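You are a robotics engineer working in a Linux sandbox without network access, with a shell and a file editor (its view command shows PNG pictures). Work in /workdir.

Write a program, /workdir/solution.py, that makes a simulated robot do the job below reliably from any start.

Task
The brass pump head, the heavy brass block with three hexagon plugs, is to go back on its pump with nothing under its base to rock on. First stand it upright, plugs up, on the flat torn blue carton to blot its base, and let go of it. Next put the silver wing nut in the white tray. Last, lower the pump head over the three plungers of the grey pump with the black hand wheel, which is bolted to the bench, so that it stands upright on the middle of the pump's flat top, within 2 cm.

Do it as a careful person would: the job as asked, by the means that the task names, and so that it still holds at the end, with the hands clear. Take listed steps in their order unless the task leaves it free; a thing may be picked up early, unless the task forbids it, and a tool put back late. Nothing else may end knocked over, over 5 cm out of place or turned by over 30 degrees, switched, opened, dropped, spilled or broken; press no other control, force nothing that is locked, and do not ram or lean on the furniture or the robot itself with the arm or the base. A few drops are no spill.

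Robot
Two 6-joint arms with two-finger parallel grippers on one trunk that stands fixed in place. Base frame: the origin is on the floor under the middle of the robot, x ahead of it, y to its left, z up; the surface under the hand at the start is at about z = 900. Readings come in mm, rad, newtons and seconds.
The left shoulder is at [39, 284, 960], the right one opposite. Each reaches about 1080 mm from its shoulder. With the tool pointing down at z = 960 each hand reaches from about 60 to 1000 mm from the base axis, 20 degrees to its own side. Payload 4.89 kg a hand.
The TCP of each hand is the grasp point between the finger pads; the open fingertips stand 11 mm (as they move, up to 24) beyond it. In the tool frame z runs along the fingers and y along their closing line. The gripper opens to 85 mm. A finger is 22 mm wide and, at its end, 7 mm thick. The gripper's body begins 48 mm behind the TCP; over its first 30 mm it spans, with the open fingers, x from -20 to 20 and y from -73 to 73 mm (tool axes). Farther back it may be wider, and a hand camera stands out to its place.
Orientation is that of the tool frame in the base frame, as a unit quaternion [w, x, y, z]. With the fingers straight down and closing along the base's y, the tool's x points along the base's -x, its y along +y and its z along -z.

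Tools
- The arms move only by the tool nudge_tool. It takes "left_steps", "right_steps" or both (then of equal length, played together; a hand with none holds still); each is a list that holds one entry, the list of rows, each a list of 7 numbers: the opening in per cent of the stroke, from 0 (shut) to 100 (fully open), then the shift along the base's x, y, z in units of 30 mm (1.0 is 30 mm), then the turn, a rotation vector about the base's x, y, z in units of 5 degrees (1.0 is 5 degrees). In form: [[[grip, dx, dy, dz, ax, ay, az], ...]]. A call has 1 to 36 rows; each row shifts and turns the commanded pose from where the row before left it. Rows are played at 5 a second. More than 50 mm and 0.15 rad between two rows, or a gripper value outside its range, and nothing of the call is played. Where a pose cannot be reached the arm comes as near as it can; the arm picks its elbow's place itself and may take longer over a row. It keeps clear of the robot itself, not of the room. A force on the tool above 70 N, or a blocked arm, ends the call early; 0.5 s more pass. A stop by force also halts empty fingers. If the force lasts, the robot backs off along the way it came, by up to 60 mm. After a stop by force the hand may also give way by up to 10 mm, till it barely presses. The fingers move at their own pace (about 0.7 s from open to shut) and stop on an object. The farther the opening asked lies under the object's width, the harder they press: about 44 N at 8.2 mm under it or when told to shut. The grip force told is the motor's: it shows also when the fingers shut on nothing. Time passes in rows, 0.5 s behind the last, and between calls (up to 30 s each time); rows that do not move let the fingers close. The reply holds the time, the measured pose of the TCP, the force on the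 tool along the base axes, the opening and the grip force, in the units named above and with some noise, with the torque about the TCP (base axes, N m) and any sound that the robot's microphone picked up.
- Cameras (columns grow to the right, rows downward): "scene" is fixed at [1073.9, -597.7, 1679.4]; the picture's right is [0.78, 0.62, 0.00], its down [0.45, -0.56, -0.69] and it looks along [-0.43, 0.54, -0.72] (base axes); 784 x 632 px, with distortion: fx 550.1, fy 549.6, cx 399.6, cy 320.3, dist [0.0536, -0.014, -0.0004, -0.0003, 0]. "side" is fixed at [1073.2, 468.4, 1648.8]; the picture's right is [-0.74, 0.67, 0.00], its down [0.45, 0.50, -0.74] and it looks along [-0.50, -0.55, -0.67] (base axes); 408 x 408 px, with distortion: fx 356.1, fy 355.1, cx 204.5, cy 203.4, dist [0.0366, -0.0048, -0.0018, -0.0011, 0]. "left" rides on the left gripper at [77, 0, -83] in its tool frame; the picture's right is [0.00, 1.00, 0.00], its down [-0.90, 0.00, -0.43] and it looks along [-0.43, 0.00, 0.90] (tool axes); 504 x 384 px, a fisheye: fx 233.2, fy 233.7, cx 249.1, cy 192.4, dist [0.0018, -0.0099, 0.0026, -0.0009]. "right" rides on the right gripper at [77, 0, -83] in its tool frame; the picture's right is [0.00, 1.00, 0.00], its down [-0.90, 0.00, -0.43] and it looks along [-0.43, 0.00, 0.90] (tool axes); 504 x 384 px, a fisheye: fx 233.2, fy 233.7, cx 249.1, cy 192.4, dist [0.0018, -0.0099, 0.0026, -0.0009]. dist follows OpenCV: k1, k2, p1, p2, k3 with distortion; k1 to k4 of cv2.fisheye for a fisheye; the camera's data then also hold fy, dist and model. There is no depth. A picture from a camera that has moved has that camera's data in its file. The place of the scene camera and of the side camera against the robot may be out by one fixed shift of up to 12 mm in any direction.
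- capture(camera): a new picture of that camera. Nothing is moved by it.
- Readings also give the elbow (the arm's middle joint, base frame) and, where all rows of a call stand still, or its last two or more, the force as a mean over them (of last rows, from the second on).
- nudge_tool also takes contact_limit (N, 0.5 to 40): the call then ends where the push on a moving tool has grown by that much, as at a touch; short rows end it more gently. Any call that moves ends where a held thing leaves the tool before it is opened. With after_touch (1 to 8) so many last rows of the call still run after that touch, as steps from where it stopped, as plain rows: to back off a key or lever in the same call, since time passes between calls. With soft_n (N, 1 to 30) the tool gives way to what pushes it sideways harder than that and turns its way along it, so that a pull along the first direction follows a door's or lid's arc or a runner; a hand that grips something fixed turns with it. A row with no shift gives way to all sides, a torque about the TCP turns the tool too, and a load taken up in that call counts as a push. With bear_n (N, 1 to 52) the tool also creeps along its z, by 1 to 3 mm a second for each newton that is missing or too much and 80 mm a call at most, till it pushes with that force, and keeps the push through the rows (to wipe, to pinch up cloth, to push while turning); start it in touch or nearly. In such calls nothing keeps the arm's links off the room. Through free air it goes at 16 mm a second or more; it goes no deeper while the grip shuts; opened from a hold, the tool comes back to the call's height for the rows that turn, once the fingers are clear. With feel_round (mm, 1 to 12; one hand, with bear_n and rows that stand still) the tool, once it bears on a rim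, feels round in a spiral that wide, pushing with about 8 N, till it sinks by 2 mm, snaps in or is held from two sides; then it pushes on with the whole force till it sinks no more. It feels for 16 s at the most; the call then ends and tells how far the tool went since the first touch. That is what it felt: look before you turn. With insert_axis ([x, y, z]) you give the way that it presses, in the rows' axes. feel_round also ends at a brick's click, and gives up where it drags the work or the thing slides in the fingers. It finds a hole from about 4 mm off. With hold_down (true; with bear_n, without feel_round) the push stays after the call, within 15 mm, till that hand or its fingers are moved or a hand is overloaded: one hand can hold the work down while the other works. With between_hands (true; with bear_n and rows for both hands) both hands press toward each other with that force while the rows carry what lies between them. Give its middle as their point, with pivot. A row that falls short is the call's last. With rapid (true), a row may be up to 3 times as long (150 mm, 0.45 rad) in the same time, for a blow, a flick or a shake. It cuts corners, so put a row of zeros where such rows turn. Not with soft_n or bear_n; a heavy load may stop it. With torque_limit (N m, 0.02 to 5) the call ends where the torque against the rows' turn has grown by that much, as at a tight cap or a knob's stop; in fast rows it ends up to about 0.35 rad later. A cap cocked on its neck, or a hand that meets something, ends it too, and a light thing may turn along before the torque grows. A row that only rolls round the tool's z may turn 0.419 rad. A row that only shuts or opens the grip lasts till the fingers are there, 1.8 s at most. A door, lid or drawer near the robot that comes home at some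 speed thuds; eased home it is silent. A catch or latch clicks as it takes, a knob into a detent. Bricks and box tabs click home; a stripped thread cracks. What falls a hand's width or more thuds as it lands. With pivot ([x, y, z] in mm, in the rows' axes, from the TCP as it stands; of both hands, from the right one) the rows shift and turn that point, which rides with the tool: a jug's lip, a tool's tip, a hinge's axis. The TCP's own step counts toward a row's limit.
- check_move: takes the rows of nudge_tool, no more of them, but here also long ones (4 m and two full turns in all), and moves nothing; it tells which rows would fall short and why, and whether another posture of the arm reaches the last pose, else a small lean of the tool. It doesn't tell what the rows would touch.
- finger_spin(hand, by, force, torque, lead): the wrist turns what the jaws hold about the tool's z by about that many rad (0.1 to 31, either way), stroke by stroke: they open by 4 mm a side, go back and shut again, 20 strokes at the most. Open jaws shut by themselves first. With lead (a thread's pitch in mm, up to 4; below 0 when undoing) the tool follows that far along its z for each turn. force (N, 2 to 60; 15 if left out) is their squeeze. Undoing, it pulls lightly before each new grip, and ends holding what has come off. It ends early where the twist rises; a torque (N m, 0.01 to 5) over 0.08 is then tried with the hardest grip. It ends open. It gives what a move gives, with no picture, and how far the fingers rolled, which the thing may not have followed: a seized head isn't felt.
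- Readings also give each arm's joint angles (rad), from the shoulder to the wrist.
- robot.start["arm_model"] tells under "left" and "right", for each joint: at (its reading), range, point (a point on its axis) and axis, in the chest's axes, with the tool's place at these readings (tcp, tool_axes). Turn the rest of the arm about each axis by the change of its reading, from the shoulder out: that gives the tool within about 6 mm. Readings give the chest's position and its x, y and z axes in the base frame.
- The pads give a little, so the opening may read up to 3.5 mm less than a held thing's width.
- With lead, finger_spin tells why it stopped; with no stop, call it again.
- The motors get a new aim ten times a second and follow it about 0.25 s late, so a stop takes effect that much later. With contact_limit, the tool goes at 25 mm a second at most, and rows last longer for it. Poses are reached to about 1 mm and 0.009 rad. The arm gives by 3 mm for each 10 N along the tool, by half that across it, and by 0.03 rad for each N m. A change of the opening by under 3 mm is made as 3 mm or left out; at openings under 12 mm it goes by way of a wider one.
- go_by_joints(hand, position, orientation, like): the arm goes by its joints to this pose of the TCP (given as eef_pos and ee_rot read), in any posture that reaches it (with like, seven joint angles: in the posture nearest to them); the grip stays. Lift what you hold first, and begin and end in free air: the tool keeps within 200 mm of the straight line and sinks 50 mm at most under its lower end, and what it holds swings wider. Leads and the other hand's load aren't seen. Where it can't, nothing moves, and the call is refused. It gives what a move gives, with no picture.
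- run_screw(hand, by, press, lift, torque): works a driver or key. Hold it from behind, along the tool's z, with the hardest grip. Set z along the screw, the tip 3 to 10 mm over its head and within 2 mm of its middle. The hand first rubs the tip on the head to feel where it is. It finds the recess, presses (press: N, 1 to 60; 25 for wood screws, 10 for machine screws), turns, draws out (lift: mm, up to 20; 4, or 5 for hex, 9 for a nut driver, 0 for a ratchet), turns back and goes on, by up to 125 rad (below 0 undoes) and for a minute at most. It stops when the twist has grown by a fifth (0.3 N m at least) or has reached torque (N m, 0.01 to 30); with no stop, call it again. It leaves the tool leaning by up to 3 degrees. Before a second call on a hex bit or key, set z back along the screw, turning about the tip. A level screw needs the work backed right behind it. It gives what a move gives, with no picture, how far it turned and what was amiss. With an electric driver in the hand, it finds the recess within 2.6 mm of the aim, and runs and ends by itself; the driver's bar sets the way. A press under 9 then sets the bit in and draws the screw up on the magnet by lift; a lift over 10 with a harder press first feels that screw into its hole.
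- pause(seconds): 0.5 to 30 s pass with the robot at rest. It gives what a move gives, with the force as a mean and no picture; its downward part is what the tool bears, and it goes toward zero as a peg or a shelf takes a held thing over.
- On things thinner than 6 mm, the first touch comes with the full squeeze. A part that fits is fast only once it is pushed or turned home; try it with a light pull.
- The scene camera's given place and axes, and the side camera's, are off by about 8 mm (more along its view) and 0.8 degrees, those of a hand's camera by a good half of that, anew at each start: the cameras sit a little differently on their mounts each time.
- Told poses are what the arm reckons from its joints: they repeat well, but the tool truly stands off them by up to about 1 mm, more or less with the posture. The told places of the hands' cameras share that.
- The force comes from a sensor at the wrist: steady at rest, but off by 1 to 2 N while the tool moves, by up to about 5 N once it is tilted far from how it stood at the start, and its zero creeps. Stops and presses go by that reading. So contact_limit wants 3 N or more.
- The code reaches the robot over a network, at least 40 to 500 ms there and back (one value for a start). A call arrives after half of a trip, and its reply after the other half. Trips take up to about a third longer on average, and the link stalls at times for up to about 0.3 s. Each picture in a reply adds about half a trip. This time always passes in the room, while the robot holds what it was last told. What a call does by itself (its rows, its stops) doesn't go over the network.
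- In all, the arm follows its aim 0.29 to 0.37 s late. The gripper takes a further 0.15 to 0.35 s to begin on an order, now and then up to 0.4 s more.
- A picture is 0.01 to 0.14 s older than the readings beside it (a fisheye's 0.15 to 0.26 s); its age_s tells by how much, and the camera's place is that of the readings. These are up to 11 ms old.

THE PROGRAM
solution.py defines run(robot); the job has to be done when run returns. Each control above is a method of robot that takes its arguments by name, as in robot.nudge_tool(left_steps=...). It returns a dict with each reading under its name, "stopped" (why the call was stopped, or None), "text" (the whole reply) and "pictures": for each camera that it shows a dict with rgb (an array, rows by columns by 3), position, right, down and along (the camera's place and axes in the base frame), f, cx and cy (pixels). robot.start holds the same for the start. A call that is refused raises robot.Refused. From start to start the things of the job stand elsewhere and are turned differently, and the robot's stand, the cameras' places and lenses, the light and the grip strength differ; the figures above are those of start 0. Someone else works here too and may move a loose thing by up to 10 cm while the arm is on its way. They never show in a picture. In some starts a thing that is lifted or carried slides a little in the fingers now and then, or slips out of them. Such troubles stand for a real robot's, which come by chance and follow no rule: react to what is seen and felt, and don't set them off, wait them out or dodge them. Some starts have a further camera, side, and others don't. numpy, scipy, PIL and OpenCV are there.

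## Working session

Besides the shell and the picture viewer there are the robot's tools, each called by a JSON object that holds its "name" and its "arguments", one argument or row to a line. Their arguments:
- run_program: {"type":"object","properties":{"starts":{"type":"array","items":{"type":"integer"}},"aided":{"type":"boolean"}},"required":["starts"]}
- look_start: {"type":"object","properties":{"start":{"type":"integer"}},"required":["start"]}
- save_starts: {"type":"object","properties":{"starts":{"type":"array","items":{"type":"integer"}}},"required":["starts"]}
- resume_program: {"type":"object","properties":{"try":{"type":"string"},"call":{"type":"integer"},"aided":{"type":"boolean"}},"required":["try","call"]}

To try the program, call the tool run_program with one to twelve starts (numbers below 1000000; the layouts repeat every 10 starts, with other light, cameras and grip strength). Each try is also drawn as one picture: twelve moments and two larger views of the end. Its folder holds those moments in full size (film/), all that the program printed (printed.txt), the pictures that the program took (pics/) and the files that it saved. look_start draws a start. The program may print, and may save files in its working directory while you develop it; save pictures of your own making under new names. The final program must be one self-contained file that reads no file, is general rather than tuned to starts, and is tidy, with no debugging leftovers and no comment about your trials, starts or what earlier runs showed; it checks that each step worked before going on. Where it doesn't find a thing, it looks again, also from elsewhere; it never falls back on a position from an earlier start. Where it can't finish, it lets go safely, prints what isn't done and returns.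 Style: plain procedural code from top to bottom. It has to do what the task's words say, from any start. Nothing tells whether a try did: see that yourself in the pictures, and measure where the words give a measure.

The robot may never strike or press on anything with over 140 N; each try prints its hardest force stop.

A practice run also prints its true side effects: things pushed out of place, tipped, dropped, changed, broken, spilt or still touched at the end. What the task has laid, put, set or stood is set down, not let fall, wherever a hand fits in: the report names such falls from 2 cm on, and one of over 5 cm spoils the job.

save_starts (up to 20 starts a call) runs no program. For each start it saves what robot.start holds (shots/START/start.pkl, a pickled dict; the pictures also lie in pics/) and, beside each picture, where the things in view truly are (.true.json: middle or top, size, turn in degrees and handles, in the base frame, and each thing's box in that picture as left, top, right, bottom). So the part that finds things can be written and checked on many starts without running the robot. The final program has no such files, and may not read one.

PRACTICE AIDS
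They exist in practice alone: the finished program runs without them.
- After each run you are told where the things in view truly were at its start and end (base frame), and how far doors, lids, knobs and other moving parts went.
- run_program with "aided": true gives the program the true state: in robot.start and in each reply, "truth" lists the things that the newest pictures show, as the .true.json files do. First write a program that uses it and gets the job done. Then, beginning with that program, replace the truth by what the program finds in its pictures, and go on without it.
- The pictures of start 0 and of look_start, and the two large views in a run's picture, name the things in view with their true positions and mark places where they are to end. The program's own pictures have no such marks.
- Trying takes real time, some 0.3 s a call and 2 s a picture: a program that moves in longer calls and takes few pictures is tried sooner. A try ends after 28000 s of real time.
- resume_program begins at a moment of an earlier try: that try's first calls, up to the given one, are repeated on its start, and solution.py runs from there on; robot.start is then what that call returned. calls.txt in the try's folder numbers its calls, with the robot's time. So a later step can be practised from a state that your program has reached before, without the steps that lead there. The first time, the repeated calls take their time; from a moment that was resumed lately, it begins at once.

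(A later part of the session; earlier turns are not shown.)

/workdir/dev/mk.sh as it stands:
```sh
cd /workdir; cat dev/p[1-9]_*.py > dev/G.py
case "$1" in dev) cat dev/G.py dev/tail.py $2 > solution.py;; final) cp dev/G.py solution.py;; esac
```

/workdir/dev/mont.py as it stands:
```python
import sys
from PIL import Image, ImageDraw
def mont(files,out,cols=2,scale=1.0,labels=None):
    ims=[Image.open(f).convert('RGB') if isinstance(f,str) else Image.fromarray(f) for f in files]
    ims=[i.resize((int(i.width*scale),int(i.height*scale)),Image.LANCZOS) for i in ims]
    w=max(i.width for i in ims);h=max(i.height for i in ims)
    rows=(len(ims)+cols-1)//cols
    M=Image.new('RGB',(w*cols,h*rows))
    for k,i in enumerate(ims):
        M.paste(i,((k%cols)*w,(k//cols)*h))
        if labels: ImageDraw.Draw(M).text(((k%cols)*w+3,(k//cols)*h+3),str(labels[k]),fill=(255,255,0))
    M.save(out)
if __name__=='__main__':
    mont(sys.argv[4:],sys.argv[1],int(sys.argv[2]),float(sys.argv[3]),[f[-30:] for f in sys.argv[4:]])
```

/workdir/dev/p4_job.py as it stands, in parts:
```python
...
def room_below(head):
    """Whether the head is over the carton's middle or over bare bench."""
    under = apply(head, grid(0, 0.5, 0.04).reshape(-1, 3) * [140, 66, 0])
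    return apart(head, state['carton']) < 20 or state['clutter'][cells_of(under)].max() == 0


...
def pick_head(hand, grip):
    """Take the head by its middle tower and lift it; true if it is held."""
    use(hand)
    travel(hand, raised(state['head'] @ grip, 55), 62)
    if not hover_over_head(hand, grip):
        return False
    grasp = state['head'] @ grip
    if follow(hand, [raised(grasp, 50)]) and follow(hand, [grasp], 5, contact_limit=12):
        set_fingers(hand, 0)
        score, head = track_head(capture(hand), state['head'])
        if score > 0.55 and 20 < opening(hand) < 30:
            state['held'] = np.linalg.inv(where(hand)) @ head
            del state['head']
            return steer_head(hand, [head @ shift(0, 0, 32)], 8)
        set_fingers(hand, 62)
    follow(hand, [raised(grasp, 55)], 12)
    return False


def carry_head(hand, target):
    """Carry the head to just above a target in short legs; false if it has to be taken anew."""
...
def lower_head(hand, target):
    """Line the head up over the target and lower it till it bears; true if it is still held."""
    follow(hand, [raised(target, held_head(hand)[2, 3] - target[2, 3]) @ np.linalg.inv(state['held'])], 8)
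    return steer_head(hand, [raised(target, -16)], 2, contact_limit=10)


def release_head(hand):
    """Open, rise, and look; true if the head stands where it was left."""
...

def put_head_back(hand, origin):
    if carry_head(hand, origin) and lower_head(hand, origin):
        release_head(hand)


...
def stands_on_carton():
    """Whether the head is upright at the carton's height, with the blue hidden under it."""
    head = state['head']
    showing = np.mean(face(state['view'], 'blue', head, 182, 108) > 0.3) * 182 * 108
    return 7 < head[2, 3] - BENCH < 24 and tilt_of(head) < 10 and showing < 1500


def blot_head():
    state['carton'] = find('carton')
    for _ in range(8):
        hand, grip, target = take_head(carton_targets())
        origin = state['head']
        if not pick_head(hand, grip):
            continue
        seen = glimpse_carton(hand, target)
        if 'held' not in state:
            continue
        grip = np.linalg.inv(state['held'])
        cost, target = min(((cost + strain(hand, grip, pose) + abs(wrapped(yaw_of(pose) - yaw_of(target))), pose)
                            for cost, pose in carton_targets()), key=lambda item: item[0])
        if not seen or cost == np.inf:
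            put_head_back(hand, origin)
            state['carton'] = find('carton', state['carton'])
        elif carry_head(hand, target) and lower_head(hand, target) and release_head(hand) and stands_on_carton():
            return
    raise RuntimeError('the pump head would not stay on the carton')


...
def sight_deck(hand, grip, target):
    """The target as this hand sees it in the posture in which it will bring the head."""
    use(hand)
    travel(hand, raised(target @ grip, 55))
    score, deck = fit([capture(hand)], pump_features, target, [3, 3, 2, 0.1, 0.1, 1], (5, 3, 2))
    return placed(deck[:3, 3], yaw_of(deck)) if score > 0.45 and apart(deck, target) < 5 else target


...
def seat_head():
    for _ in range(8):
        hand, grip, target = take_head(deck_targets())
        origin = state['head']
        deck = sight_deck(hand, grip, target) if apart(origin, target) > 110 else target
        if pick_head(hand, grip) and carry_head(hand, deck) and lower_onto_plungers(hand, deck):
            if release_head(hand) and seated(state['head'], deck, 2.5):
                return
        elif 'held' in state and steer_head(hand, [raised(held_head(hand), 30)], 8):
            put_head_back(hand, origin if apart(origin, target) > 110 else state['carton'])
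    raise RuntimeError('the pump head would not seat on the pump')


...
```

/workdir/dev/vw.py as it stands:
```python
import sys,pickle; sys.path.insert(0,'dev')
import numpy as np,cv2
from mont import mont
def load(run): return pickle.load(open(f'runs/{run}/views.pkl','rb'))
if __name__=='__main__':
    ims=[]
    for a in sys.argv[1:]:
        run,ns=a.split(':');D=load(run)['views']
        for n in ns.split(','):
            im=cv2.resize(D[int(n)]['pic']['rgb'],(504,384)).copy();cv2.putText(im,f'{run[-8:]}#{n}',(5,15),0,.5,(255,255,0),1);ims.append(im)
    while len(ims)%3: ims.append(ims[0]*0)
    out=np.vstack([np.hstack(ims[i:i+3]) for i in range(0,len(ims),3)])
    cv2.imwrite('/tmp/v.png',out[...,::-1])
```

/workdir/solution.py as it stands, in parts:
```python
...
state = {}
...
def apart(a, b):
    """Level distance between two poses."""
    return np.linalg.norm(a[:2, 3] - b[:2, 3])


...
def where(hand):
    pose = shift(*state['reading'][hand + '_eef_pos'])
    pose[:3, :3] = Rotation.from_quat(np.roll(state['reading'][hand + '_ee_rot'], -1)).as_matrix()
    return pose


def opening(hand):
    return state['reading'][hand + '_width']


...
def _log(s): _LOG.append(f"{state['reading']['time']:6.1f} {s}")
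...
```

```bash
cd /workdir && python - <<'E'
p='dev/p4_job.py';s=open(p).read()
s=s.replace('''    """Whether the head is over the carton's middle or over bare bench."""''','''    """Whether the head is over the place that it was taken from, or over bare bench."""''')
s=s.replace("apart(head, state['carton']) < 20 or","apart(head, state['taken from']) < 20 or")
s=s.replace("""            del state['head']
            return steer""","""            state['taken from'] = state.pop('head')
            return steer""")
s=s.replace('''def put_head_back(hand, origin):
    if carry_head(hand, origin) and lower_head(hand, origin):
        release_head(hand)
''','''def put_head(hand, target):
    return carry_head(hand, target) and lower_head(hand, target) and release_head(hand)
''')
s=s.replace("""        origin = state['head']
        if not pick_head""","""        if not pick_head""")
s=s.replace("put_head_back(hand, origin)\n","put_head(hand, state['taken from'])\n")
s=s.replace("elif carry_head(hand, target) and lower_head(hand, target) and release_head(hand) and stands_on_carton():","elif put_head(hand, target) and stands_on_carton():")
s=s.replace("""        origin = state['head']
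        deck = sight_deck(hand, grip, target) if apart(origin, target) > 110 else target
""","""        off_pump = apart(state['head'], target) > 110
        deck = sight_deck(hand, grip, target) if off_pump else target
""")
s=s.replace("put_head_back(hand, origin if apart(origin, target) > 110 else state['carton'])","put_head(hand, state['taken from' if off_pump else 'carton'])")
open(p,'w').write(s)
E
cat > dev/inj.py <<'E'

# ---- development only: let things drop on purpose, to practise the recovery
import os as _os
_PLAN=eval(open('/workdir/dev/inj.txt').read())
def _key():
    r=state['robot'].start
    t={x['name']:x for x in r['truth']}
    import re;m=re.search(r'start(\d+)',_os.getcwd())
    if m: return int(m[1])
    n=int(open('/workdir/dev/inj.n').read());open('/workdir/dev/inj.n','w').write(str(n+1));return n
_TODO=None
def call(control,**a):
    global _TODO
    if _TODO is None:
        k=_key();_TODO=list(_PLAN[k%len(_PLAN)]);_log(f'INJECT plan {k} {_TODO} {_os.getcwd()}')
    if control=='nudge_tool' and _TODO and 'contact_limit' not in a:
        hand='left' if 'left_steps' in a else 'right';rows=a[hand+'_steps'][0];what,d=_TODO[0]
        head='held' in state;nut=not head and state['grip'][hand]==0 and opening(hand)>2 and 'tray' in state
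        at=where(hand)[:3,3]+np.cumsum(np.array(rows)[:,1:4]*30,0);hit=np.zeros(len(rows),bool)
        if what=='deck' and head and 'tray' in state: hit=np.linalg.norm(at[:,:2]-state['pump'][:2,3],axis=1)<d
        if what=='carton' and head and 'tray' not in state: hit=np.linalg.norm(at[:,:2]-state['carton'][:2,3],axis=1)<d
        if what=='nut' and nut: hit=(np.linalg.norm(at[:,:2]-state['pump'][:2,3],axis=1)>d)&(np.abs(np.array(rows)[:,1:4]).sum(1)>0.1)
        if what=='tray' and nut: hit=np.linalg.norm(at[:,:2]-state['tray'][:2,3],axis=1)<d
        if hit.any():
            k=int(hit.argmax());rows=[list(r) for r in rows]+[[0]*7 for _ in range(6)];rows=rows[:min(k+4,36)]
            for r in rows[max(k-1,0):]: r[0]=min(100,(opening(hand)+22)/.85)
            _call(control,**{hand+'_steps':[rows]});r=_call(control,**{hand+'_steps':[[[0]*7]*4]})
            r['stopped']='the held thing left the tool';_log(f'INJECT {_TODO.pop(0)} at {at[k]}');return r
    return _call(control,**a)
E
cat > dev/inj.txt <<'E'
[[('nut',60),('deck',15)],[('nut',85),('deck',40)],[('nut',120),('deck',65)],[('nut',200),('deck',90)],[('tray',70),('deck',120)],[('carton',60),('nut',280)]]
E
echo 0 > dev/inj.n; sh dev/mk.sh dev dev/inj.py; python -c "import ast;ast.parse(open('solution.py').read())"
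```

```text
(no output)
```

{"name": "run_program", "arguments": {
  "starts": [120,121,122,123,124,125],
  "aided": true
}}

```text
start 120: the program ran to its end; ended at 525 s after 203 calls; force stops 0; side effects: basket was pushed out of place; picture: runs/015_start120/film.png
truly, at the start (base frame, mm): brass pump head middle [550.0, 150.0, 924.0], turned -90.0 degrees; torn carton middle [860.0, -331.0, 908.0], turned -4.0 degrees; wing nut middle [799.0, 107.0, 992.0], turned -90.0 degrees; white sorting tray middle [425.0, -48.0, 909.0], turned -169.0 degrees; pump deck top [790.0, 160.0, 982.0], turned -90.0 degrees; valve plug middle [550.0, 180.0, 951.0], turned -90.0 degrees; valve plug middle [550.0, 150.0, 951.0], turned -90.0 degrees; valve plug middle [550.0, 120.0, 951.0], turned -90.0 degrees; left pump plunger middle [790.0, 190.0, 987.0], slid to -0.0 (shut -4.0, open 4.0); middle pump plunger middle [790.0, 160.0, 991.0], slid to 3.5 (shut -4.0, open 4.0); worn oil seal middle [790.0, 190.0, 984.0], turned -90.0 degrees; worn oil seal middle [790.0, 160.0, 984.0], turned -40.0 degrees; worn oil seal middle [790.0, 130.0, 984.0], turned 10.0 degrees; right pump plunger middle [790.0, 130.0, 984.0], slid to -3.5 (shut -4.0, open 4.0); pump hand wheel middle [790.0, 246.0, 948.0], turned to 0.0 degrees (shut 0.0, open 360.0); large o-ring middle [669.0, -136.0, 901.0], turned 20.0 degrees
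truly, at the end (base frame, mm): brass pump head middle [851.0, -337.0, 936.0], turned -96.0 degrees; torn carton middle [860.0, -330.0, 907.0], turned -4.0 degrees; wing nut middle [797.0, 107.0, 992.0], turned -94.0 degrees; white sorting tray middle [425.0, -48.0, 909.0], turned -169.0 degrees; pump deck top [790.0, 160.0, 982.0], turned -90.0 degrees; shop rag middle [449.0, 679.0, 914.0], its own corners [[465.0, 745.0, 901.0], [487.0, 596.0, 903.0], [424.0, 612.0, 917.0], [423.0, 714.0, 901.0]], 42% lying open
truly, parts that move: left pump plunger slides from -4 (shut) to 4 (open) mm: -0 at the start, -0 to -0 on the way, -0 at the end; middle pump plunger slides from -4 (shut) to 4 (open) mm: 3.5 at the start, 3.5 to 3.5 on the way, 3.5 at the end; right pump plunger slides from -4 (shut) to 4 (open) mm: -3.5 at the start, -3.5 to -3.5 on the way, -3.5 at the end; pump hand wheel turns from 0 (shut) to 360 (open) degrees: 0 at the start, 0 to 0 on the way, 0 at the end; torn carton flap turns from 0 (shut) to 120 (open) degrees: 2.4 at the start, 2.4 to 2.7 on the way, 2.5 at the end; cleaner timer turns from 0 (shut) to 270 (open) degrees: 0 at the start, 0 to 0 on the way, 0 at the end; degreaser spray bottle trigger turns from 0 (shut) to 20 (open) degrees: -0 at the start, -0 to -0 on the way, -0 at the end
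Done: blotting the pump head on the carton
The wing nut slipped out of the fingers.
The wing nut is not in the fingers.
The wing nut is not in the fingers.
The wing nut is not in the fingers.
The wing nut is not in the fingers.
The wing nut is not in the fingers.
The wing nut is not in the fingers.
The wing nut is not in the fingers.
Stopped, as the wing nut would not stay in the fingers. Not done: putting the wing nut in the tray; seating the pump head on the pump

start 121: the program ran to its end; ended at 530 s after 173 calls; force stops 0; side effects: manifold tipped; manifold was dropped, not set down; picture: runs/015_start121/film.png
truly, at the start (base frame, mm): brass pump head middle [450.0, 150.0, 924.0], turned -90.0 degrees; torn carton middle [771.0, -218.0, 907.0], turned -49.0 degrees; wing nut middle [699.0, 107.0, 992.0], turned -90.0 degrees; white sorting tray middle [469.0, -294.0, 909.0], turned 144.0 degrees; pump deck top [690.0, 160.0, 982.0], turned -90.0 degrees; water seal middle [580.0, -281.0, 902.0], turned 10.0 degrees; scuffed brass spacer middle [601.0, -250.0, 904.0], turned -70.0 degrees; valve plug middle [450.0, 120.0, 951.0], turned -90.0 degrees; valve plug middle [450.0, 150.0, 951.0], turned -90.0 degrees; water seal middle [599.0, -292.0, 902.0], turned -50.0 degrees; valve plug middle [450.0, 180.0, 951.0], turned -90.0 degrees; oil seal middle [620.0, -223.0, 902.0], turned -90.0 degrees; clean brass spacer middle [628.0, -277.0, 904.0], turned -12.0 degrees; oil seal middle [635.0, -242.0, 902.0], turned -60.0 degrees; water seal middle [625.0, -303.0, 902.0], turned -90.0 degrees; large o-ring middle [569.0, -136.0, 901.0], turned 20.0 degrees
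truly, at the end (base frame, mm): brass pump head middle [883.0, 6.0, 925.0], turned -171.0 degrees; torn carton middle [772.0, -217.0, 907.0], turned -49.0 degrees; wing nut middle [472.0, -290.0, 909.0], turned -60.0 degrees; white sorting tray middle [469.0, -294.0, 909.0], turned 144.0 degrees; pump deck top [690.0, 160.0, 982.0], turned -90.0 degrees; shop rag middle [349.0, 679.0, 914.0], its own corners [[365.0, 745.0, 901.0], [387.0, 596.0, 903.0], [324.0, 612.0, 917.0], [323.0, 714.0, 901.0]], 42% lying open; seal carrier middle [650.0, -450.0, 906.0], turned -70.0 degrees; steel dip cup middle [705.0, -600.0, 925.0], turned -90.0 degrees; nail brush middle [720.0, 560.0, 917.0], turned -80.0 degrees
truly, parts that move: left pump plunger slides from -4 (shut) to 4 (open) mm: -0 at the start, -0 to -0 on the way, -0 at the end; middle pump plunger slides from -4 (shut) to 4 (open) mm: 3.5 at the start, 3.4 to 3.5 on the way, 3.4 at the end; right pump plunger slides from -4 (shut) to 4 (open) mm: -3.5 at the start, -3.5 to -3.5 on the way, -3.5 at the end; pump hand wheel turns from 0 (shut) to 360 (open) degrees: 0 at the start, 0 to 0 on the way, 0 at the end; torn carton flap turns from 0 (shut) to 120 (open) degrees: -0 at the start, -4.3 to -0 on the way, -4.2 at the end; task lamp button slides from 0 (shut) to 3 (open) mm: -0 at the start, -0 to -0 on the way, -0 at the end; top left spares cabinet drawer slides from 0 (shut) to 125 (open) mm: 0 at the start, 0 to 0 on the way, 0 at the end; middle left spares cabinet drawer slides from 0 (shut) to 125 (open) mm: 0 at the start, 0 to 0 on the way, 0 at the end
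Done: blotting the pump head on the carton
The wing nut slipped out of the fingers.
Done: putting the wing nut in the tray
The pump head slipped out of the fingers.
Stopped, as the pump head was not found. Not done: seating the pump head on the pump

start 122: the program ran to its end; ended at 527 s after 192 calls; force stops 0; side effects: manifold tipped; used valve was pushed out of place; used valve was pushed out of place; used valve was pushed out of place; valve tray was pushed out of place; manifold was dropped, not set down; picture: runs/015_start122/film.png
truly, at the start (base frame, mm): brass pump head middle [500.0, 200.0, 924.0], turned -90.0 degrees; torn carton middle [882.0, -265.0, 907.0], turned -172.0 degrees; wing nut middle [749.0, 157.0, 992.0], turned -90.0 degrees; white sorting tray middle [418.0, -19.0, 909.0], turned -85.0 degrees; pump deck top [740.0, 210.0, 982.0], turned -90.0 degrees; valve plug middle [500.0, 230.0, 951.0], turned -90.0 degrees; valve plug middle [500.0, 200.0, 951.0], turned -90.0 degrees; valve plug middle [500.0, 170.0, 951.0], turned -90.0 degrees; middle pump plunger middle [740.0, 210.0, 991.0], slid to 3.5 (shut -4.0, open 4.0); left pump plunger middle [740.0, 240.0, 987.0], slid to -0.0 (shut -4.0, open 4.0); worn oil seal middle [740.0, 240.0, 984.0], turned -90.0 degrees; worn oil seal middle [740.0, 210.0, 984.0], turned -40.0 degrees; worn oil seal middle [740.0, 180.0, 984.0], turned 10.0 degrees; right pump plunger middle [740.0, 180.0, 984.0], slid to -3.5 (shut -4.0, open 4.0); pump hand wheel middle [740.0, 296.0, 948.0], turned to 0.0 degrees (shut 0.0, open 360.0); hex key middle [630.0, 85.0, 902.0], turned -10.0 degrees
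truly, at the end (base frame, mm): brass pump head middle [967.0, 174.0, 931.0], turned -89.0 degrees; torn carton middle [882.0, -266.0, 907.0], turned -172.0 degrees; wing nut middle [418.0, -19.0, 914.0], turned -51.0 degrees; white sorting tray middle [418.0, -19.0, 909.0], turned -85.0 degrees; pump deck top [740.0, 210.0, 982.0], turned -90.0 degrees; shop rag middle [399.0, 729.0, 914.0], its own corners [[415.0, 795.0, 901.0], [437.0, 646.0, 903.0], [374.0, 662.0, 917.0], [373.0, 764.0, 901.0]], 42% lying open
truly, parts that move: middle pump plunger slides from -4 (shut) to 4 (open) mm: 3.5 at the start, 3.5 to 3.5 on the way, 3.5 at the end; left pump plunger slides from -4 (shut) to 4 (open) mm: -0 at the start, -0 to -0 on the way, -0 at the end; right pump plunger slides from -4 (shut) to 4 (open) mm: -3.5 at the start, -3.5 to -3.4 on the way, -3.4 at the end; pump hand wheel turns from 0 (shut) to 360 (open) degrees: 0 at the start, 0 to 0 on the way, 0 at the end; torn carton flap turns from 0 (shut) to 120 (open) degrees: -0 at the start, -6.1 to -0 on the way, -5.6 at the end; top right spares cabinet drawer slides from 0 (shut) to 125 (open) mm: 0 at the start, 0 to 0 on the way, 0 at the end; middle right spares cabinet drawer slides from 0 (shut) to 125 (open) mm: 0 at the start, 0 to 0 on the way, 0 at the end; top third spares cabinet drawer slides from 0 (shut) to 125 (open) mm: 0 at the start, 0 to 0 on the way, 0 at the end
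Done: blotting the pump head on the carton
The wing nut slipped out of the fingers.
The wing nut is not in the fingers.
Done: putting the wing nut in the tray
The pump head slipped out of the fingers.
Stopped, as the pump head was not found. Not done: seating the pump head on the pump

start 123: the program ran to its end; ended at 606 s after 210 calls; force stops 0; side effects: none; picture: runs/015_start123/film.png
truly, at the start (base frame, mm): brass pump head middle [500.0, 200.0, 924.0], turned -90.0 degrees; torn carton middle [899.0, -273.0, 907.0], turned -134.0 degrees; wing nut middle [749.0, 157.0, 992.0], turned -90.0 degrees; white sorting tray middle [542.0, -224.0, 909.0], turned -178.0 degrees; pump deck top [740.0, 210.0, 982.0], turned -90.0 degrees; valve plug middle [500.0, 200.0, 951.0], turned -90.0 degrees; valve plug middle [500.0, 230.0, 951.0], turned -90.0 degrees; valve plug middle [500.0, 170.0, 951.0], turned -90.0 degrees; middle pump plunger middle [740.0, 210.0, 991.0], slid to 3.5 (shut -4.0, open 4.0); left pump plunger middle [740.0, 240.0, 987.0], slid to -0.0 (shut -4.0, open 4.0); water seal middle [630.0, -231.0, 902.0], turned 10.0 degrees; worn oil seal middle [740.0, 210.0, 984.0], turned -40.0 degrees; worn oil seal middle [740.0, 240.0, 984.0], turned -90.0 degrees; worn oil seal middle [740.0, 180.0, 984.0], turned 10.0 degrees; right pump plunger middle [740.0, 180.0, 984.0], slid to -3.5 (shut -4.0, open 4.0); scuffed brass spacer middle [651.0, -200.0, 904.0], turned -70.0 degrees
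truly, at the end (base frame, mm): brass pump head middle [740.0, 210.0, 1006.0], turned -90.0 degrees; torn carton middle [902.0, -274.0, 907.0], turned -133.0 degrees; wing nut middle [540.0, -224.0, 914.0], turned -158.0 degrees; white sorting tray middle [542.0, -224.0, 909.0], turned -178.0 degrees; pump deck top [740.0, 210.0, 982.0], turned -90.0 degrees; shop rag middle [399.0, 729.0, 914.0], its own corners [[415.0, 795.0, 901.0], [437.0, 646.0, 903.0], [374.0, 662.0, 917.0], [373.0, 764.0, 901.0]], 42% lying open
truly, parts that move: middle pump plunger slides from -4 (shut) to 4 (open) mm: 3.5 at the start, 3.5 to 3.5 on the way, 3.5 at the end; left pump plunger slides from -4 (shut) to 4 (open) mm: -0 at the start, -0 to -0 on the way, -0 at the end; right pump plunger slides from -4 (shut) to 4 (open) mm: -3.5 at the start, -3.5 to -3.5 on the way, -3.5 at the end; pump hand wheel turns from 0 (shut) to 360 (open) degrees: 0 at the start, 0 to 0 on the way, 0 at the end; torn carton flap turns from 0 (shut) to 120 (open) degrees: -0 at the start, -6.1 to -0 on the way, -6.1 at the end; top right spares cabinet drawer slides from 0 (shut) to 125 (open) mm: 0 at the start, 0 to 0 on the way, 0 at the end; middle right spares cabinet drawer slides from 0 (shut) to 125 (open) mm: 0 at the start, 0 to 0 on the way, 0 at the end; top third spares cabinet drawer slides from 0 (shut) to 125 (open) mm: 0 at the start, 0 to 0 on the way, 0 at the end
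Done: blotting the pump head on the carton
The wing nut slipped out of the fingers.
The wing nut slipped out of the fingers.
The wing nut slipped out of the fingers.
Done: putting the wing nut in the tray
The pump head slipped out of the fingers.
The pump head slipped out of the fingers.
Done: seating the pump head on the pump

start 124: the program ran to its end; ended at 506 s after 171 calls; force stops 0; side effects: manifold tipped; manifold was dropped, not set down; picture: runs/015_start124/film.png
truly, at the start (base frame, mm): brass pump head middle [500.0, 100.0, 924.0], turned -90.0 degrees; torn carton middle [823.0, -300.0, 907.0], turned 64.0 degrees; wing nut middle [749.0, 57.0, 992.0], turned -90.0 degrees; white sorting tray middle [517.0, -272.0, 909.0], turned -66.0 degrees; pump deck top [740.0, 110.0, 982.0], turned -90.0 degrees; valve plug middle [500.0, 130.0, 951.0], turned -90.0 degrees; valve plug middle [500.0, 100.0, 951.0], turned -90.0 degrees; valve plug middle [500.0, 70.0, 951.0], turned -90.0 degrees; water seal middle [630.0, -331.0, 902.0], turned 10.0 degrees; scuffed brass spacer middle [651.0, -300.0, 904.0], turned -70.0 degrees; large o-ring middle [619.0, -186.0, 901.0], turned 20.0 degrees; water seal middle [649.0, -342.0, 902.0], turned -50.0 degrees; oil seal middle [670.0, -273.0, 902.0], turned -90.0 degrees; large o-ring middle [627.0, -163.0, 902.0], turned -70.0 degrees; large o-ring middle [636.0, -165.0, 901.0], turned 0.0 degrees; clean brass spacer middle [678.0, -327.0, 904.0], turned -12.0 degrees
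truly, at the end (base frame, mm): brass pump head middle [915.0, -85.0, 925.0], turned -154.0 degrees; torn carton middle [823.0, -299.0, 907.0], turned 64.0 degrees; wing nut middle [515.0, -270.0, 910.0], turned 18.0 degrees; white sorting tray middle [516.0, -272.0, 909.0], turned -67.0 degrees; pump deck top [740.0, 110.0, 982.0], turned -90.0 degrees; shop rag middle [399.0, 629.0, 914.0], its own corners [[415.0, 695.0, 901.0], [437.0, 546.0, 903.0], [374.0, 562.0, 917.0], [373.0, 664.0, 901.0]], 42% lying open; seal carrier middle [700.0, -500.0, 906.0], turned -70.0 degrees
truly, parts that move: left pump plunger slides from -4 (shut) to 4 (open) mm: -0 at the start, -0 to -0 on the way, -0 at the end; middle pump plunger slides from -4 (shut) to 4 (open) mm: 3.5 at the start, 3.5 to 3.5 on the way, 3.5 at the end; pump hand wheel turns from 0 (shut) to 360 (open) degrees: 0 at the start, 0 to 0 on the way, 0 at the end; right pump plunger slides from -4 (shut) to 4 (open) mm: -3.5 at the start, -3.5 to -3.5 on the way, -3.5 at the end; torn carton flap turns from 0 (shut) to 120 (open) degrees: -0 at the start, -6.1 to -0 on the way, -6.1 at the end; top left spares cabinet drawer slides from 0 (shut) to 125 (open) mm: 0 at the start, 0 to 0 on the way, 0 at the end; middle left spares cabinet drawer slides from 0 (shut) to 125 (open) mm: 0 at the start, 0 to 0 on the way, 0 at the end; top second spares cabinet drawer slides from 0 (shut) to 125 (open) mm: 0 at the start, 0 to 0 on the way, 0 at the end
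Done: blotting the pump head on the carton
The wing nut slipped out of the fingers.
Done: putting the wing nut in the tray
The pump head slipped out of the fingers.
Stopped, as the pump head was not found. Not done: seating the pump head on the pump

start 125: the program ran to its end; ended at 598 s after 230 calls; force stops 0; side effects: none; picture: runs/015_start125/film.png
truly, at the start (base frame, mm): brass pump head middle [450.0, 100.0, 924.0], turned -90.0 degrees; torn carton middle [858.0, -383.0, 907.0], turned -156.0 degrees; wing nut middle [699.0, 57.0, 992.0], turned -90.0 degrees; white sorting tray middle [424.0, -339.0, 909.0], turned 113.0 degrees; pump deck top [690.0, 110.0, 982.0], turned -90.0 degrees; valve plug middle [450.0, 130.0, 951.0], turned -90.0 degrees; valve plug middle [450.0, 100.0, 951.0], turned -90.0 degrees; valve plug middle [450.0, 70.0, 951.0], turned -90.0 degrees; left pump plunger middle [690.0, 140.0, 987.0], slid to -0.0 (shut -4.0, open 4.0); middle pump plunger middle [690.0, 110.0, 991.0], slid to 3.5 (shut -4.0, open 4.0); worn oil seal middle [690.0, 140.0, 984.0], turned -90.0 degrees; worn oil seal middle [690.0, 110.0, 984.0], turned -40.0 degrees; worn oil seal middle [690.0, 80.0, 984.0], turned 10.0 degrees; right pump plunger middle [690.0, 80.0, 984.0], slid to -3.5 (shut -4.0, open 4.0); water seal middle [580.0, -331.0, 902.0], turned 10.0 degrees; scuffed brass spacer middle [602.0, -299.0, 904.0], turned -70.0 degrees
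truly, at the end (base frame, mm): brass pump head middle [864.0, -375.0, 936.0], turned 112.0 degrees; torn carton middle [859.0, -384.0, 907.0], turned -156.0 degrees; wing nut middle [704.0, -144.0, 907.0], turned -61.0 degrees; white sorting tray middle [424.0, -339.0, 909.0], turned 113.0 degrees; pump deck top [690.0, 110.0, 982.0], turned -90.0 degrees; shop rag middle [349.0, 629.0, 914.0], its own corners [[365.0, 695.0, 901.0], [387.0, 546.0, 903.0], [324.0, 562.0, 917.0], [323.0, 664.0, 901.0]], 42% lying open; seal carrier middle [650.0, -500.0, 906.0], turned -70.0 degrees; water seal middle [580.0, -331.0, 902.0], turned 10.0 degrees; water seal middle [599.0, -342.0, 902.0], turned -50.0 degrees; task lamp button middle [670.0, 705.0, 912.0], slid to -0.0 (shut 0.0, open 3.0); steel dip cup middle [705.0, -650.0, 925.0], turned -90.0 degrees; water seal middle [625.0, -353.0, 902.0], turned -90.0 degrees; nail brush middle [720.0, 510.0, 917.0], turned -80.0 degrees
truly, parts that move: left pump plunger slides from -4 (shut) to 4 (open) mm: -0 at the start, -0 to -0 on the way, -0 at the end; middle pump plunger slides from -4 (shut) to 4 (open) mm: 3.5 at the start, 3.5 to 3.5 on the way, 3.5 at the end; right pump plunger slides from -4 (shut) to 4 (open) mm: -3.5 at the start, -3.5 to -3.5 on the way, -3.5 at the end; pump hand wheel turns from 0 (shut) to 360 (open) degrees: 0 at the start, 0 to 0 on the way, 0 at the end; task lamp button slides from 0 (shut) to 3 (open) mm: -0 at the start, -0 to -0 on the way, -0 at the end; torn carton flap turns from 0 (shut) to 120 (open) degrees: -0 at the start, -5 to -0 on the way, -5 at the end; top right spares cabinet drawer slides from 0 (shut) to 125 (open) mm: 0 at the start, 0 to 0 on the way, 0 at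 the end; middle right spares cabinet drawer slides from 0 (shut) to 125 (open) mm: 0 at the start, 0 to 0 on the way, 0 at the end
The pump head slipped out of the fingers.
Done: blotting the pump head on the carton
The wing nut slipped out of the fingers.
The wing nut is not in the fingers.
The wing nut is not in the fingers.
The wing nut is not in the fingers.
The wing nut is not in the fingers.
The wing nut is not in the fingers.
The wing nut is not in the fingers.
The wing nut is not in the fingers.
Stopped, as the wing nut would not stay in the fingers. Not done: putting the wing nut in the tray; seating the pump head on the pump
```

```bash
cd /workdir && for s in 120 122 125; do echo == $s; awk '/INJECT \(.nut/{f=1} f' runs/015_start$s/log.txt | grep -v "650.   0. 900\|torn carton\|detour\|spot_tray\|look_for\|find(tray\|sorting tray" | head -24 | cut -c1-215; done; grep -h INJECT runs/015_start12*/log.txt
```

```text
== 120
 200.6 INJECT ('nut', 60) at [ 796.6   96.7 1032.2]
 200.6    follow left <793.6 62.9 1006.8 y98.4 t179.8> off 372.6 w 0.0 F [1.2, 0.1, -0.8] the held thing left the tool
 202.1 carry_nut(left, 0, arr(240, 3)) -> False [0.0]
 215.2    TRUE wing nut [797.0, 107.0, 992.0] y-94.0 t0
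 215.2 contents 0.013
 219.0 contents 0.019
 224.0 contents 0.016
 224.0 nut_in_tray() -> False [0.7]
 233.5 newcomers -> ([956. 384. 908.], [ 878. -480.  908.], [240.  62. 908.], [ 254. -480.  908.], [258.  10. 908.]) [0.5]
 252.2 spot_nut((view#33, view#34, view#35), [956. 384. 900.], 28) -> ((0.64, <930.9 374.6 899.9 y96.5 t2.5>), (0.62, <973.7 388.9 900.1 y0.5 t2.3>), (0.62, <946.7 367.8 899.3 y131.3 t3.2>)) [2.1]
 252.2 plan_nut(<930.9 374.6 899.9 y96.5 t2.5>) -> (left, <931.1 374.3 926.0 y96.5 t180.0>, 30, 0) [0.1]
 264.2    follow left <931.8 375.0 954.0 y96.5 t179.8> off 28.0 w 30.0 F [0.6, 0.4, -1.1] stopped in row 4 (left hand): the force on the tool changed by as much as was asked; the commanded pose now lies on the row's
 267.3 pick_nut(left, <931.1 374.3 926.0 y96.5 t180.0>, 30) -> False [0.0]
 277.2 newcomers -> ([940. 434. 908.], [862. 370. 908.], [ 880. -480.  908.], [990. 280. 908.], [1058.  354.  908.]) [0.5]
 292.4    follow left <938.7 430.8 1001.3 y-179.6 t174.8> off 3.6 w 84.4 F [3.4, -5.7, 0.5] None
 295.8    follow left <938.3 435.3 998.7 y-123.5 t175.0> off 3.4 w 85.2 F [0.3, 0.5, -1.1] None
 295.8 spot_nut((view#40, view#41, view#42), [940. 434. 900.], 28) -> ((0.61, <955.4 409.3 909.2 y-41.4 t114.6>), (0.60, <942.9 417.9 911.0 y-42.3 t118.6>), (0.60, <919.7 416.2 899.2 y73.4 t2.6>)) [1.9]
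 295.8 plan_nut(<955.4 409.3 909.2 y-41.4 t114.6>) -> (left, <947.5 406.6 927.6 y138.6 t170.0>, 30, 10) [0.1]
 307.3    follow left <947.2 406.3 931.7 y138.9 t170.4> off 4.2 w 30.4 F [0.8, 0.0, 1.1] stopped in row 12 (left hand): the force on the tool changed by as much as was asked; the commanded pose now lies on the row's
 311.0 pick_nut(left, <947.5 406.6 927.6 y138.6 t170.0>, 30) -> False [0.0]
 321.3 newcomers -> ([950. 318. 908.], [844. 306. 908.], [906. 276. 908.], [1018.  360.  908.], [ 880. -480.  908.]) [0.5]
 339.7 spot_nut((view#47, view#48, view#49), [950. 318. 900.], 28) -> ((0.69, <941.3 344.5 907.4 y-115.4 t110.4>), (0.67, <957.8 311.5 899.8 y12.9 t1.4>), (0.65, <926.2 310.2 909.5 y-103.8 t109.1>)) [1.4]
 339.7 plan_nut(<941.3 344.5 907.4 y-115.4 t110.4>) -> (left, <929.5 350.1 926.0 y154.6 t180.0>, 50, 0) [0.0]
 348.0    follow left <929.3 352.0 963.8 y154.8 t179.1> off 6.1 w 51.6 F [-0.4, 3.3, 9.9] None
== 122
 193.7 INJECT ('nut', 120) at [735.4  67.9 960. ]
 193.7    follow left <686.7 31.6 960.2 y108.4 t179.7> off 251.3 w 0.0 F [0.5, 1.4, 0.4] the held thing left the tool
 195.2 carry_nut(left, 0, arr(240, 3)) -> False [0.0]
 208.3    TRUE wing nut [739.0, 90.0, 910.0] y-87.0 t0
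 208.3 contents 0.023
 212.0 contents 0.023
 216.8 contents 0.028
 216.8 nut_in_tray() -> False [0.8]
 226.4 newcomers -> ([736.  94. 908.], [ 246. -466.  908.], [ 282. -364.  908.], [ 288. -104.  908.], [ 290. -182.  908.]) [0.5]
 243.1 spot_nut((view#33, view#34, view#35), [736.  94. 900.], 28) -> ((0.76, <739.8 92.0 900.2 y94.1 t3.2>), (0.53, <736.0 110.7 911.9 y-45.8 t117.8>), (0.48, <742.3 110.9 911.6 y45.5 t115.6>)) [1.9]
 243.1 plan_nut(<739.8 92.0 900.2 y94.1 t3.2>) -> (right, <739.5 91.7 926.0 y-85.9 t180.0>, 30, 0) [0.1]
 260.3    follow right <740.7 89.4 1000.2 y-85.9 t179.9> off 2.8 w 30.4 F [0.0, -0.8, 0.0] None
 269.4 pick_nut(right, <739.5 91.7 926.0 y-85.9 t180.0>, 30) -> False [0.1]
 279.5    TRUE wing nut [711.0, 32.0, 910.0] y-88.0 t0
 279.5 newcomers -> ([708.  40. 908.], [ 928. -362.  908.], [952. 432. 908.], [ 260. -444.  908.], [258.   8. 908.]) [0.5]
 296.7 spot_nut((view#40, view#41, view#42), [708.  40. 900.], 28) -> ((0.77, <711.6 33.3 899.9 y93.4 t1.4>), (0.47, <711.6 32.9 910.7 y63.3 t113.9>), (0.46, <712.3 20.8 909.4 y-75.3 t112.4>)) [1.9]
 296.7 plan_nut(<711.6 33.3 899.9 y93.4 t1.4>) -> (left, <711.4 33.2 926.0 y93.4 t180.0>, 30, 0) [0.1]
 313.3 pick_nut(left, <711.4 33.2 926.0 y93.4 t180.0>, 30) -> True [0.0]
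 316.9    TRUE wing nut [453.0, -60.0, 944.0] y-51.0 t0
 319.7 carry_nut(left, 0, arr(240, 3)) -> True [0.7]
 324.1    follow left <418.2 -18.9 929.9 y129.1 t179.8> off 10.4 w 12.4 F [0.3, 0.6, 1.6] stopped in row 18 (left hand): the force on the tool changed by as much as was asked; the commanded pose now lies on the row'
 340.5    TRUE wing nut [418.0, -19.0, 914.0] y-51.0 t0
 340.5 contents 0.242
 340.5 nut_in_tray() -> True [0.7]
== 125
 216.6 INJECT ('nut', 280) at [ 687.2 -180.7  961.4]
 216.6    follow left <664.2 -230.7 961.0 y103.7 t177.7> off 267.9 w 0.0 F [0.0, 0.2, -0.4] the held thing left the tool
 217.9 carry_nut(left, 0, arr(240, 3)) -> False [0.2]
 231.3    TRUE wing nut [704.0, -144.0, 907.0] y-61.0 t90
 231.3 contents 0.027
 234.8 contents 0.032
 239.3 contents 0.028
 239.3 nut_in_tray() -> False [0.7]
 248.1 newcomers -> ([ 684. -128.  908.], [240.  56. 908.], [874. 362. 908.], [442. 144. 908.], [250. -18. 908.]) [0.5]
 263.2 spot_nut((view#40, view#41, view#42), [ 684. -128.  900.], 28) -> ((0.62, <696.7 -147.5 912.9 y116.1 t116.8>), (0.52, <689.2 -129.8 914.0 y-17.5 t119.9>), (0.52, <697.7 -147.0 899.2 y87.6 t5.7>)) [2.0]
 263.2 plan_nut(<696.7 -147.5 912.9 y116.1 t116.8>) -> (left, <703.0 -144.2 926.0 y116.1 t180.0>, 30, 0) [0.1]
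 284.9    follow left <702.4 -145.3 933.9 y115.8 t179.8> off 8.0 w 30.0 F [-0.5, -0.7, 0.5] stopped in row 11 (left hand): the force on the tool changed by as much as was asked; the commanded pose now lies on the ro
 288.0 pick_nut(left, <703.0 -144.2 926.0 y116.1 t180.0>, 30) -> False [0.1]
 298.2 newcomers -> ([ 686. -126.  908.], [984. -10. 908.], [1044.  -94.  908.], [1046. -264.  908.], [854. 304. 908.]) [0.5]
 313.4 spot_nut((view#47, view#48, view#49), [ 686. -126.  900.], 28) -> ((0.63, <696.7 -147.4 911.5 y115.4 t116.1>), (0.54, <671.1 -147.8 910.5 y-18.2 t110.9>), (0.53, <657.7 -139.1 900.1 y145.4 t1.6>)) [2.1]
 313.4 plan_nut(<696.7 -147.4 911.5 y115.4 t116.1>) -> (left, <703.1 -144.2 926.0 y115.4 t180.0>, 30, 0) [0.1]
 335.2    follow left <704.3 -144.7 933.4 y115.5 t179.9> off 7.5 w 30.0 F [-0.4, 0.3, 1.3] stopped in row 11 (left hand): the force on the tool changed by as much as was asked; the commanded pose now lies on the row
 338.4 pick_nut(left, <703.1 -144.2 926.0 y115.4 t180.0>, 30) -> False [0.1]
 348.4 newcomers -> ([ 686. -128.  908.], [292. 182. 908.], [290. 288. 908.], [294. 230. 908.], [242. -50. 908.]) [0.5]
 363.6 spot_nut((view#54, view#55, view#56), [ 686. -128.  900.], 28) -> ((0.64, <696.7 -147.5 911.8 y116.0 t116.4>), (0.53, <660.8 -143.1 911.3 y167.8 t112.4>), (0.51, <669.7 -151.9 900.9 y154.4 t1.1>)) [2.0]
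 363.6 plan_nut(<696.7 -147.5 911.8 y116.0 t116.4>) -> (left, <703.0 -144.2 926.0 y116.0 t180.0>, 30, 0) [0.1]
 385.1    follow left <703.9 -144.2 933.6 y116.2 t179.6> off 7.7 w 30.0 F [0.5, -0.2, 1.9] stopped in row 12 (left hand): the force on the tool changed by as much as was asked; the commanded pose now lies on the row
 388.3 pick_nut(left, <703.0 -144.2 926.0 y116.0 t180.0>, 30) -> False [0.1]
 398.5 newcomers -> ([ 684. -128.  908.], [880. 356. 908.], [1042. -262.  908.], [1042.  -94.  908.], [1048. -430.  908.]) [0.5]
   0.0 INJECT plan 120 [('nut', 60), ('deck', 15)] /workdir/runs/015_start120
 200.6 INJECT ('nut', 60) at [ 796.6   96.7 1032.2]
   0.0 INJECT plan 121 [('nut', 85), ('deck', 40)] /workdir/runs/015_start121
 202.3 INJECT ('nut', 85) at [ 683.3   74.7 1013.7]
 334.1 INJECT ('deck', 40) at [ 702.8  141.2 1083. ]
   0.0 INJECT plan 122 [('nut', 120), ('deck', 65)] /workdir/runs/015_start122
 193.7 INJECT ('nut', 120) at [735.4  67.9 960. ]
 383.6 INJECT ('deck', 65) at [ 770.6  157.8 1084.7]
   0.0 INJECT plan 123 [('nut', 200), ('deck', 90)] /workdir/runs/015_start123
 218.3 INJECT ('nut', 200) at [742.2  -4.3 959.9]
 551.5 INJECT ('deck', 90) at [ 824.3  180.1 1056.9]
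   0.0 INJECT plan 124 [('tray', 70), ('deck', 120)] /workdir/runs/015_start124
 211.7 INJECT ('tray', 70) at [ 566.5 -302.4  961.7]
 344.7 INJECT ('deck', 120) at [ 819.7   22.1 1056.2]
   0.0 INJECT plan 125 [('carton', 60), ('nut', 280)] /workdir/runs/015_start125
 122.8 INJECT ('carton', 60) at [ 823.8 -387.8  996.1]
 216.6 INJECT ('nut', 280) at [ 687.2 -180.7  961.4]
```

```bash
cd /workdir && for s in 123; do echo == $s; awk '/INJECT \(.nut/{f=1} f' runs/015_start$s/log.txt | grep "INJECT\|left the tool\|TRUE wing\|TRUE brass\|newcomers\|spot_nut\|pick_" | cut -c1-200; done; for s in 121 124; do echo == $s; awk '/INJECT \(.(nut|tray)/{f=1} f' runs/015_start$s/log.txt | grep "INJECT\|left the tool\|TRUE wing\|newcomers\|spot_nut\|pick_nut\|contents" | cut -c1-200; done
```

```text
== 123
 218.3 INJECT ('nut', 200) at [742.2  -4.3 959.9]
 218.3    follow left <738.9 -73.7 959.7 y106.3 t179.6> off 253.3 w 0.0 F [-0.5, -0.1, -0.9] the held thing left the tool
 233.1    TRUE wing nut [734.0, 37.0, 910.0] y-169.0 t0
 252.4 newcomers -> ([728.  40. 908.], [262. 480. 908.], [940. 422. 908.], [258.   0. 908.], [266.  60. 908.]) [0.5]
 273.3 spot_nut((view#33, view#34, view#35), [728.  40. 900.], 28) -> ((0.82, <734.0 36.7 899.6 y10.6 t0.9>), (0.50, <734.1 35.9 909.4 y45.7 t114.0>), (0.45, <746.4 38.7 908.0 y-179.2 t110.5>)) [2.0]
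 301.6 pick_nut(right, <734.0 36.8 926.0 y-169.4 t180.0>, 30) -> True [0.1]
 304.0    follow right <606.6 -1.0 959.9 y-165.6 t179.7> off 202.0 w 0.0 F [0.1, -0.1, 0.0] stopped in row 7 (right hand): the held thing left the tool; the commanded pose is now the measured one
 309.3    TRUE wing nut [657.0, 14.0, 910.0] y-167.0 t0
 328.8 newcomers -> ([658.  18. 908.], [ 952. -352.  908.], [526. 252. 908.], [800. 252. 908.], [918. 414. 908.]) [0.5]
 349.4 spot_nut((view#43, view#44, view#45), [658.  18. 900.], 28) -> ((0.79, <657.4 13.8 898.6 y13.5 t0.8>), (0.51, <657.3 13.3 906.0 y43.5 t110.2>), (0.46, <672.5 14.1 896.9 y155.4 t3.5>)) [1.9]
 377.4 pick_nut(right, <657.3 13.8 926.0 y-166.5 t180.0>, 30) -> True [0.1]
 380.9    follow right <584.1 -171.4 961.9 y-158.6 t179.7> off 32.3 w 0.0 F [0.5, 0.8, -0.7] stopped in row 13 (right hand): the held thing left the tool; the commanded pose is now the measured one
 385.0    TRUE wing nut [572.0, -124.0, 910.0] y-160.0 t0
 404.8 newcomers -> ([ 572. -120.  908.], [520. 242. 908.], [260. 480. 908.], [274. 418. 908.], [286. 358. 908.]) [0.5]
 425.1 spot_nut((view#53, view#54, view#55), [ 572. -120.  900.], 28) -> ((0.70, <573.0 -122.6 897.8 y20.4 t2.2>), (0.45, <572.3 -123.2 905.9 y60.2 t116.3>), (0.41, <562.6 -132.0 902.3 y170.8 t0.7>)) 
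 442.5 pick_nut(right, <573.3 -122.7 926.0 y-159.6 t180.0>, 30) -> True [0.0]
 444.8    TRUE wing nut [591.0, -204.0, 946.0] y-158.0 t0
 459.5    TRUE wing nut [540.0, -224.0, 914.0] y-158.0 t0
 488.4    TRUE brass pump head [902.0, -262.0, 936.0] y137.0 t4
 491.6    TRUE brass pump head [900.0, -262.0, 965.0] y137.0 t4
 491.6 pick_head(right, <0.0 0.0 53.0 y180.0 t150.0>) -> True [1.1]
 495.4    TRUE brass pump head [889.0, -95.0, 968.0] y176.0 t3
 498.9    follow right <881.0 27.1 998.9 y-156.3 t148.2> off 41.0 w 0.0 F [0.0, 1.7, 0.3] stopped in row 7 (right hand): the held thing left the tool; the commanded pose is now the measured one
 516.8    TRUE brass pump head [886.0, -22.0, 924.0] y-174.0 t0
 537.3    TRUE brass pump head [887.0, -23.0, 924.0] y-174.0 t0
 540.5    TRUE brass pump head [887.0, -22.0, 955.0] y-174.0 t0
 540.5 pick_head(left, <0.0 0.0 53.0 y180.0 t160.0>) -> True [1.3]
 544.7    TRUE brass pump head [874.0, 137.0, 994.0] y-135.0 t1
 551.5 INJECT ('deck', 90) at [ 824.3  180.1 1056.9]
 551.5    follow left <781.5 195.3 1085.4 y-102.9 t160.8> off 44.3 w 0.0 F [-0.2, -0.6, -0.9] the held thing left the tool
 557.6    TRUE brass pump head [838.0, 198.0, 929.0] y-103.0 t6
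 576.5    TRUE brass pump head [843.0, 199.0, 959.0] y-103.0 t6
 576.5 pick_head(left, <0.0 0.0 53.0 y180.0 t165.0>) -> True [1.4]
 581.2    TRUE brass pump head [740.0, 210.0, 1049.0] y-90.0 t0
 591.4    TRUE brass pump head [740.0, 210.0, 1006.0] y-90.0 t1
 597.4    TRUE brass pump head [740.0, 210.0, 1006.0] y-90.0 t0
== 121
 202.3 INJECT ('nut', 85) at [ 683.3   74.7 1013.7]
 202.3    follow right <671.7 50.1 976.7 y-96.3 t179.8> off 360.6 w 0.0 F [0.2, -0.1, -0.6] the held thing left the tool
 208.9    TRUE wing nut [649.0, 33.0, 905.0] y-1.0 t114
 208.9 contents 0.030
 212.8 contents 0.018
 218.1 contents 0.029
 227.4 newcomers -> ([650.  32. 908.], [ 800. -266.  908.], [458. 144. 908.], [896. 400. 908.], [196. 480. 908.]) [0.5]
 247.0 spot_nut((view#32, view#33, view#34), [650.  32. 900.], 28) -> ((0.72, <649.1 23.9 906.4 y179.2 t109.8>), (0.51, <650.4 28.9 897.0 y153.9 t3.7>), (0.49, <624.9 39.6 897.7 y72.2 t1.6>)) [1.6]
 262.3 pick_nut(left, <649.1 31.4 926.0 y179.2 t180.0>, 30) -> True [0.0]
 267.4    TRUE wing nut [501.0, -337.0, 937.0] y-60.0 t96
 293.8    TRUE wing nut [472.0, -290.0, 909.0] y-60.0 t114
 293.8 contents 0.102
 334.1 INJECT ('deck', 40) at [ 702.8  141.2 1083. ]
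 334.1    follow right <689.4 160.6 1083.7 y-90.0 t171.0> off 0.9 w 0.0 F [0.6, -0.7, 0.0] the held thing left the tool
== 124
 211.7 INJECT ('tray', 70) at [ 566.5 -302.4  961.7]
 211.7    follow left <546.6 -314.7 961.5 y123.8 t174.7> off 0.4 w 0.0 F [0.4, -0.1, -0.5] the held thing left the tool
 228.5    TRUE wing nut [609.0, -297.0, 905.0] y-67.0 t114
 228.5 contents 0.020
 232.9 contents 0.027
 238.2 contents 0.036
 247.6 newcomers -> ([ 604. -298.  908.], [804. 126. 908.], [1100. -170.  908.], [952. 354. 908.], [508. 110. 908.]) [0.5]
 266.7 spot_nut((view#33, view#34, view#35), [ 604. -298.  900.], 28) -> ((0.59, <601.8 -300.8 905.4 y115.7 t112.4>), (0.53, <615.5 -306.7 908.0 y146.4 t110.9>), (0.52, <605.2 -296.7 900.7 y85.7 t0.4>
 285.1 pick_nut(right, <608.3 -297.2 926.0 y115.7 t180.0>, 30) -> True [0.0]
 289.0    TRUE wing nut [567.0, -251.0, 944.0] y17.0 t100
 303.6    TRUE wing nut [515.0, -270.0, 910.0] y18.0 t90
 303.6 contents 0.107
 344.7 INJECT ('deck', 120) at [ 819.7   22.1 1056.2]
 344.7    follow right <819.2 22.1 1056.5 y-120.7 t166.3> off 0.6 w 0.0 F [0.0, 0.5, 0.6] the held thing left the tool
```

```bash
cd /workdir && python dev/vw.py 015_start120:0,1,34 015_start125:40,41,42 
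```

```text
(no output)
```

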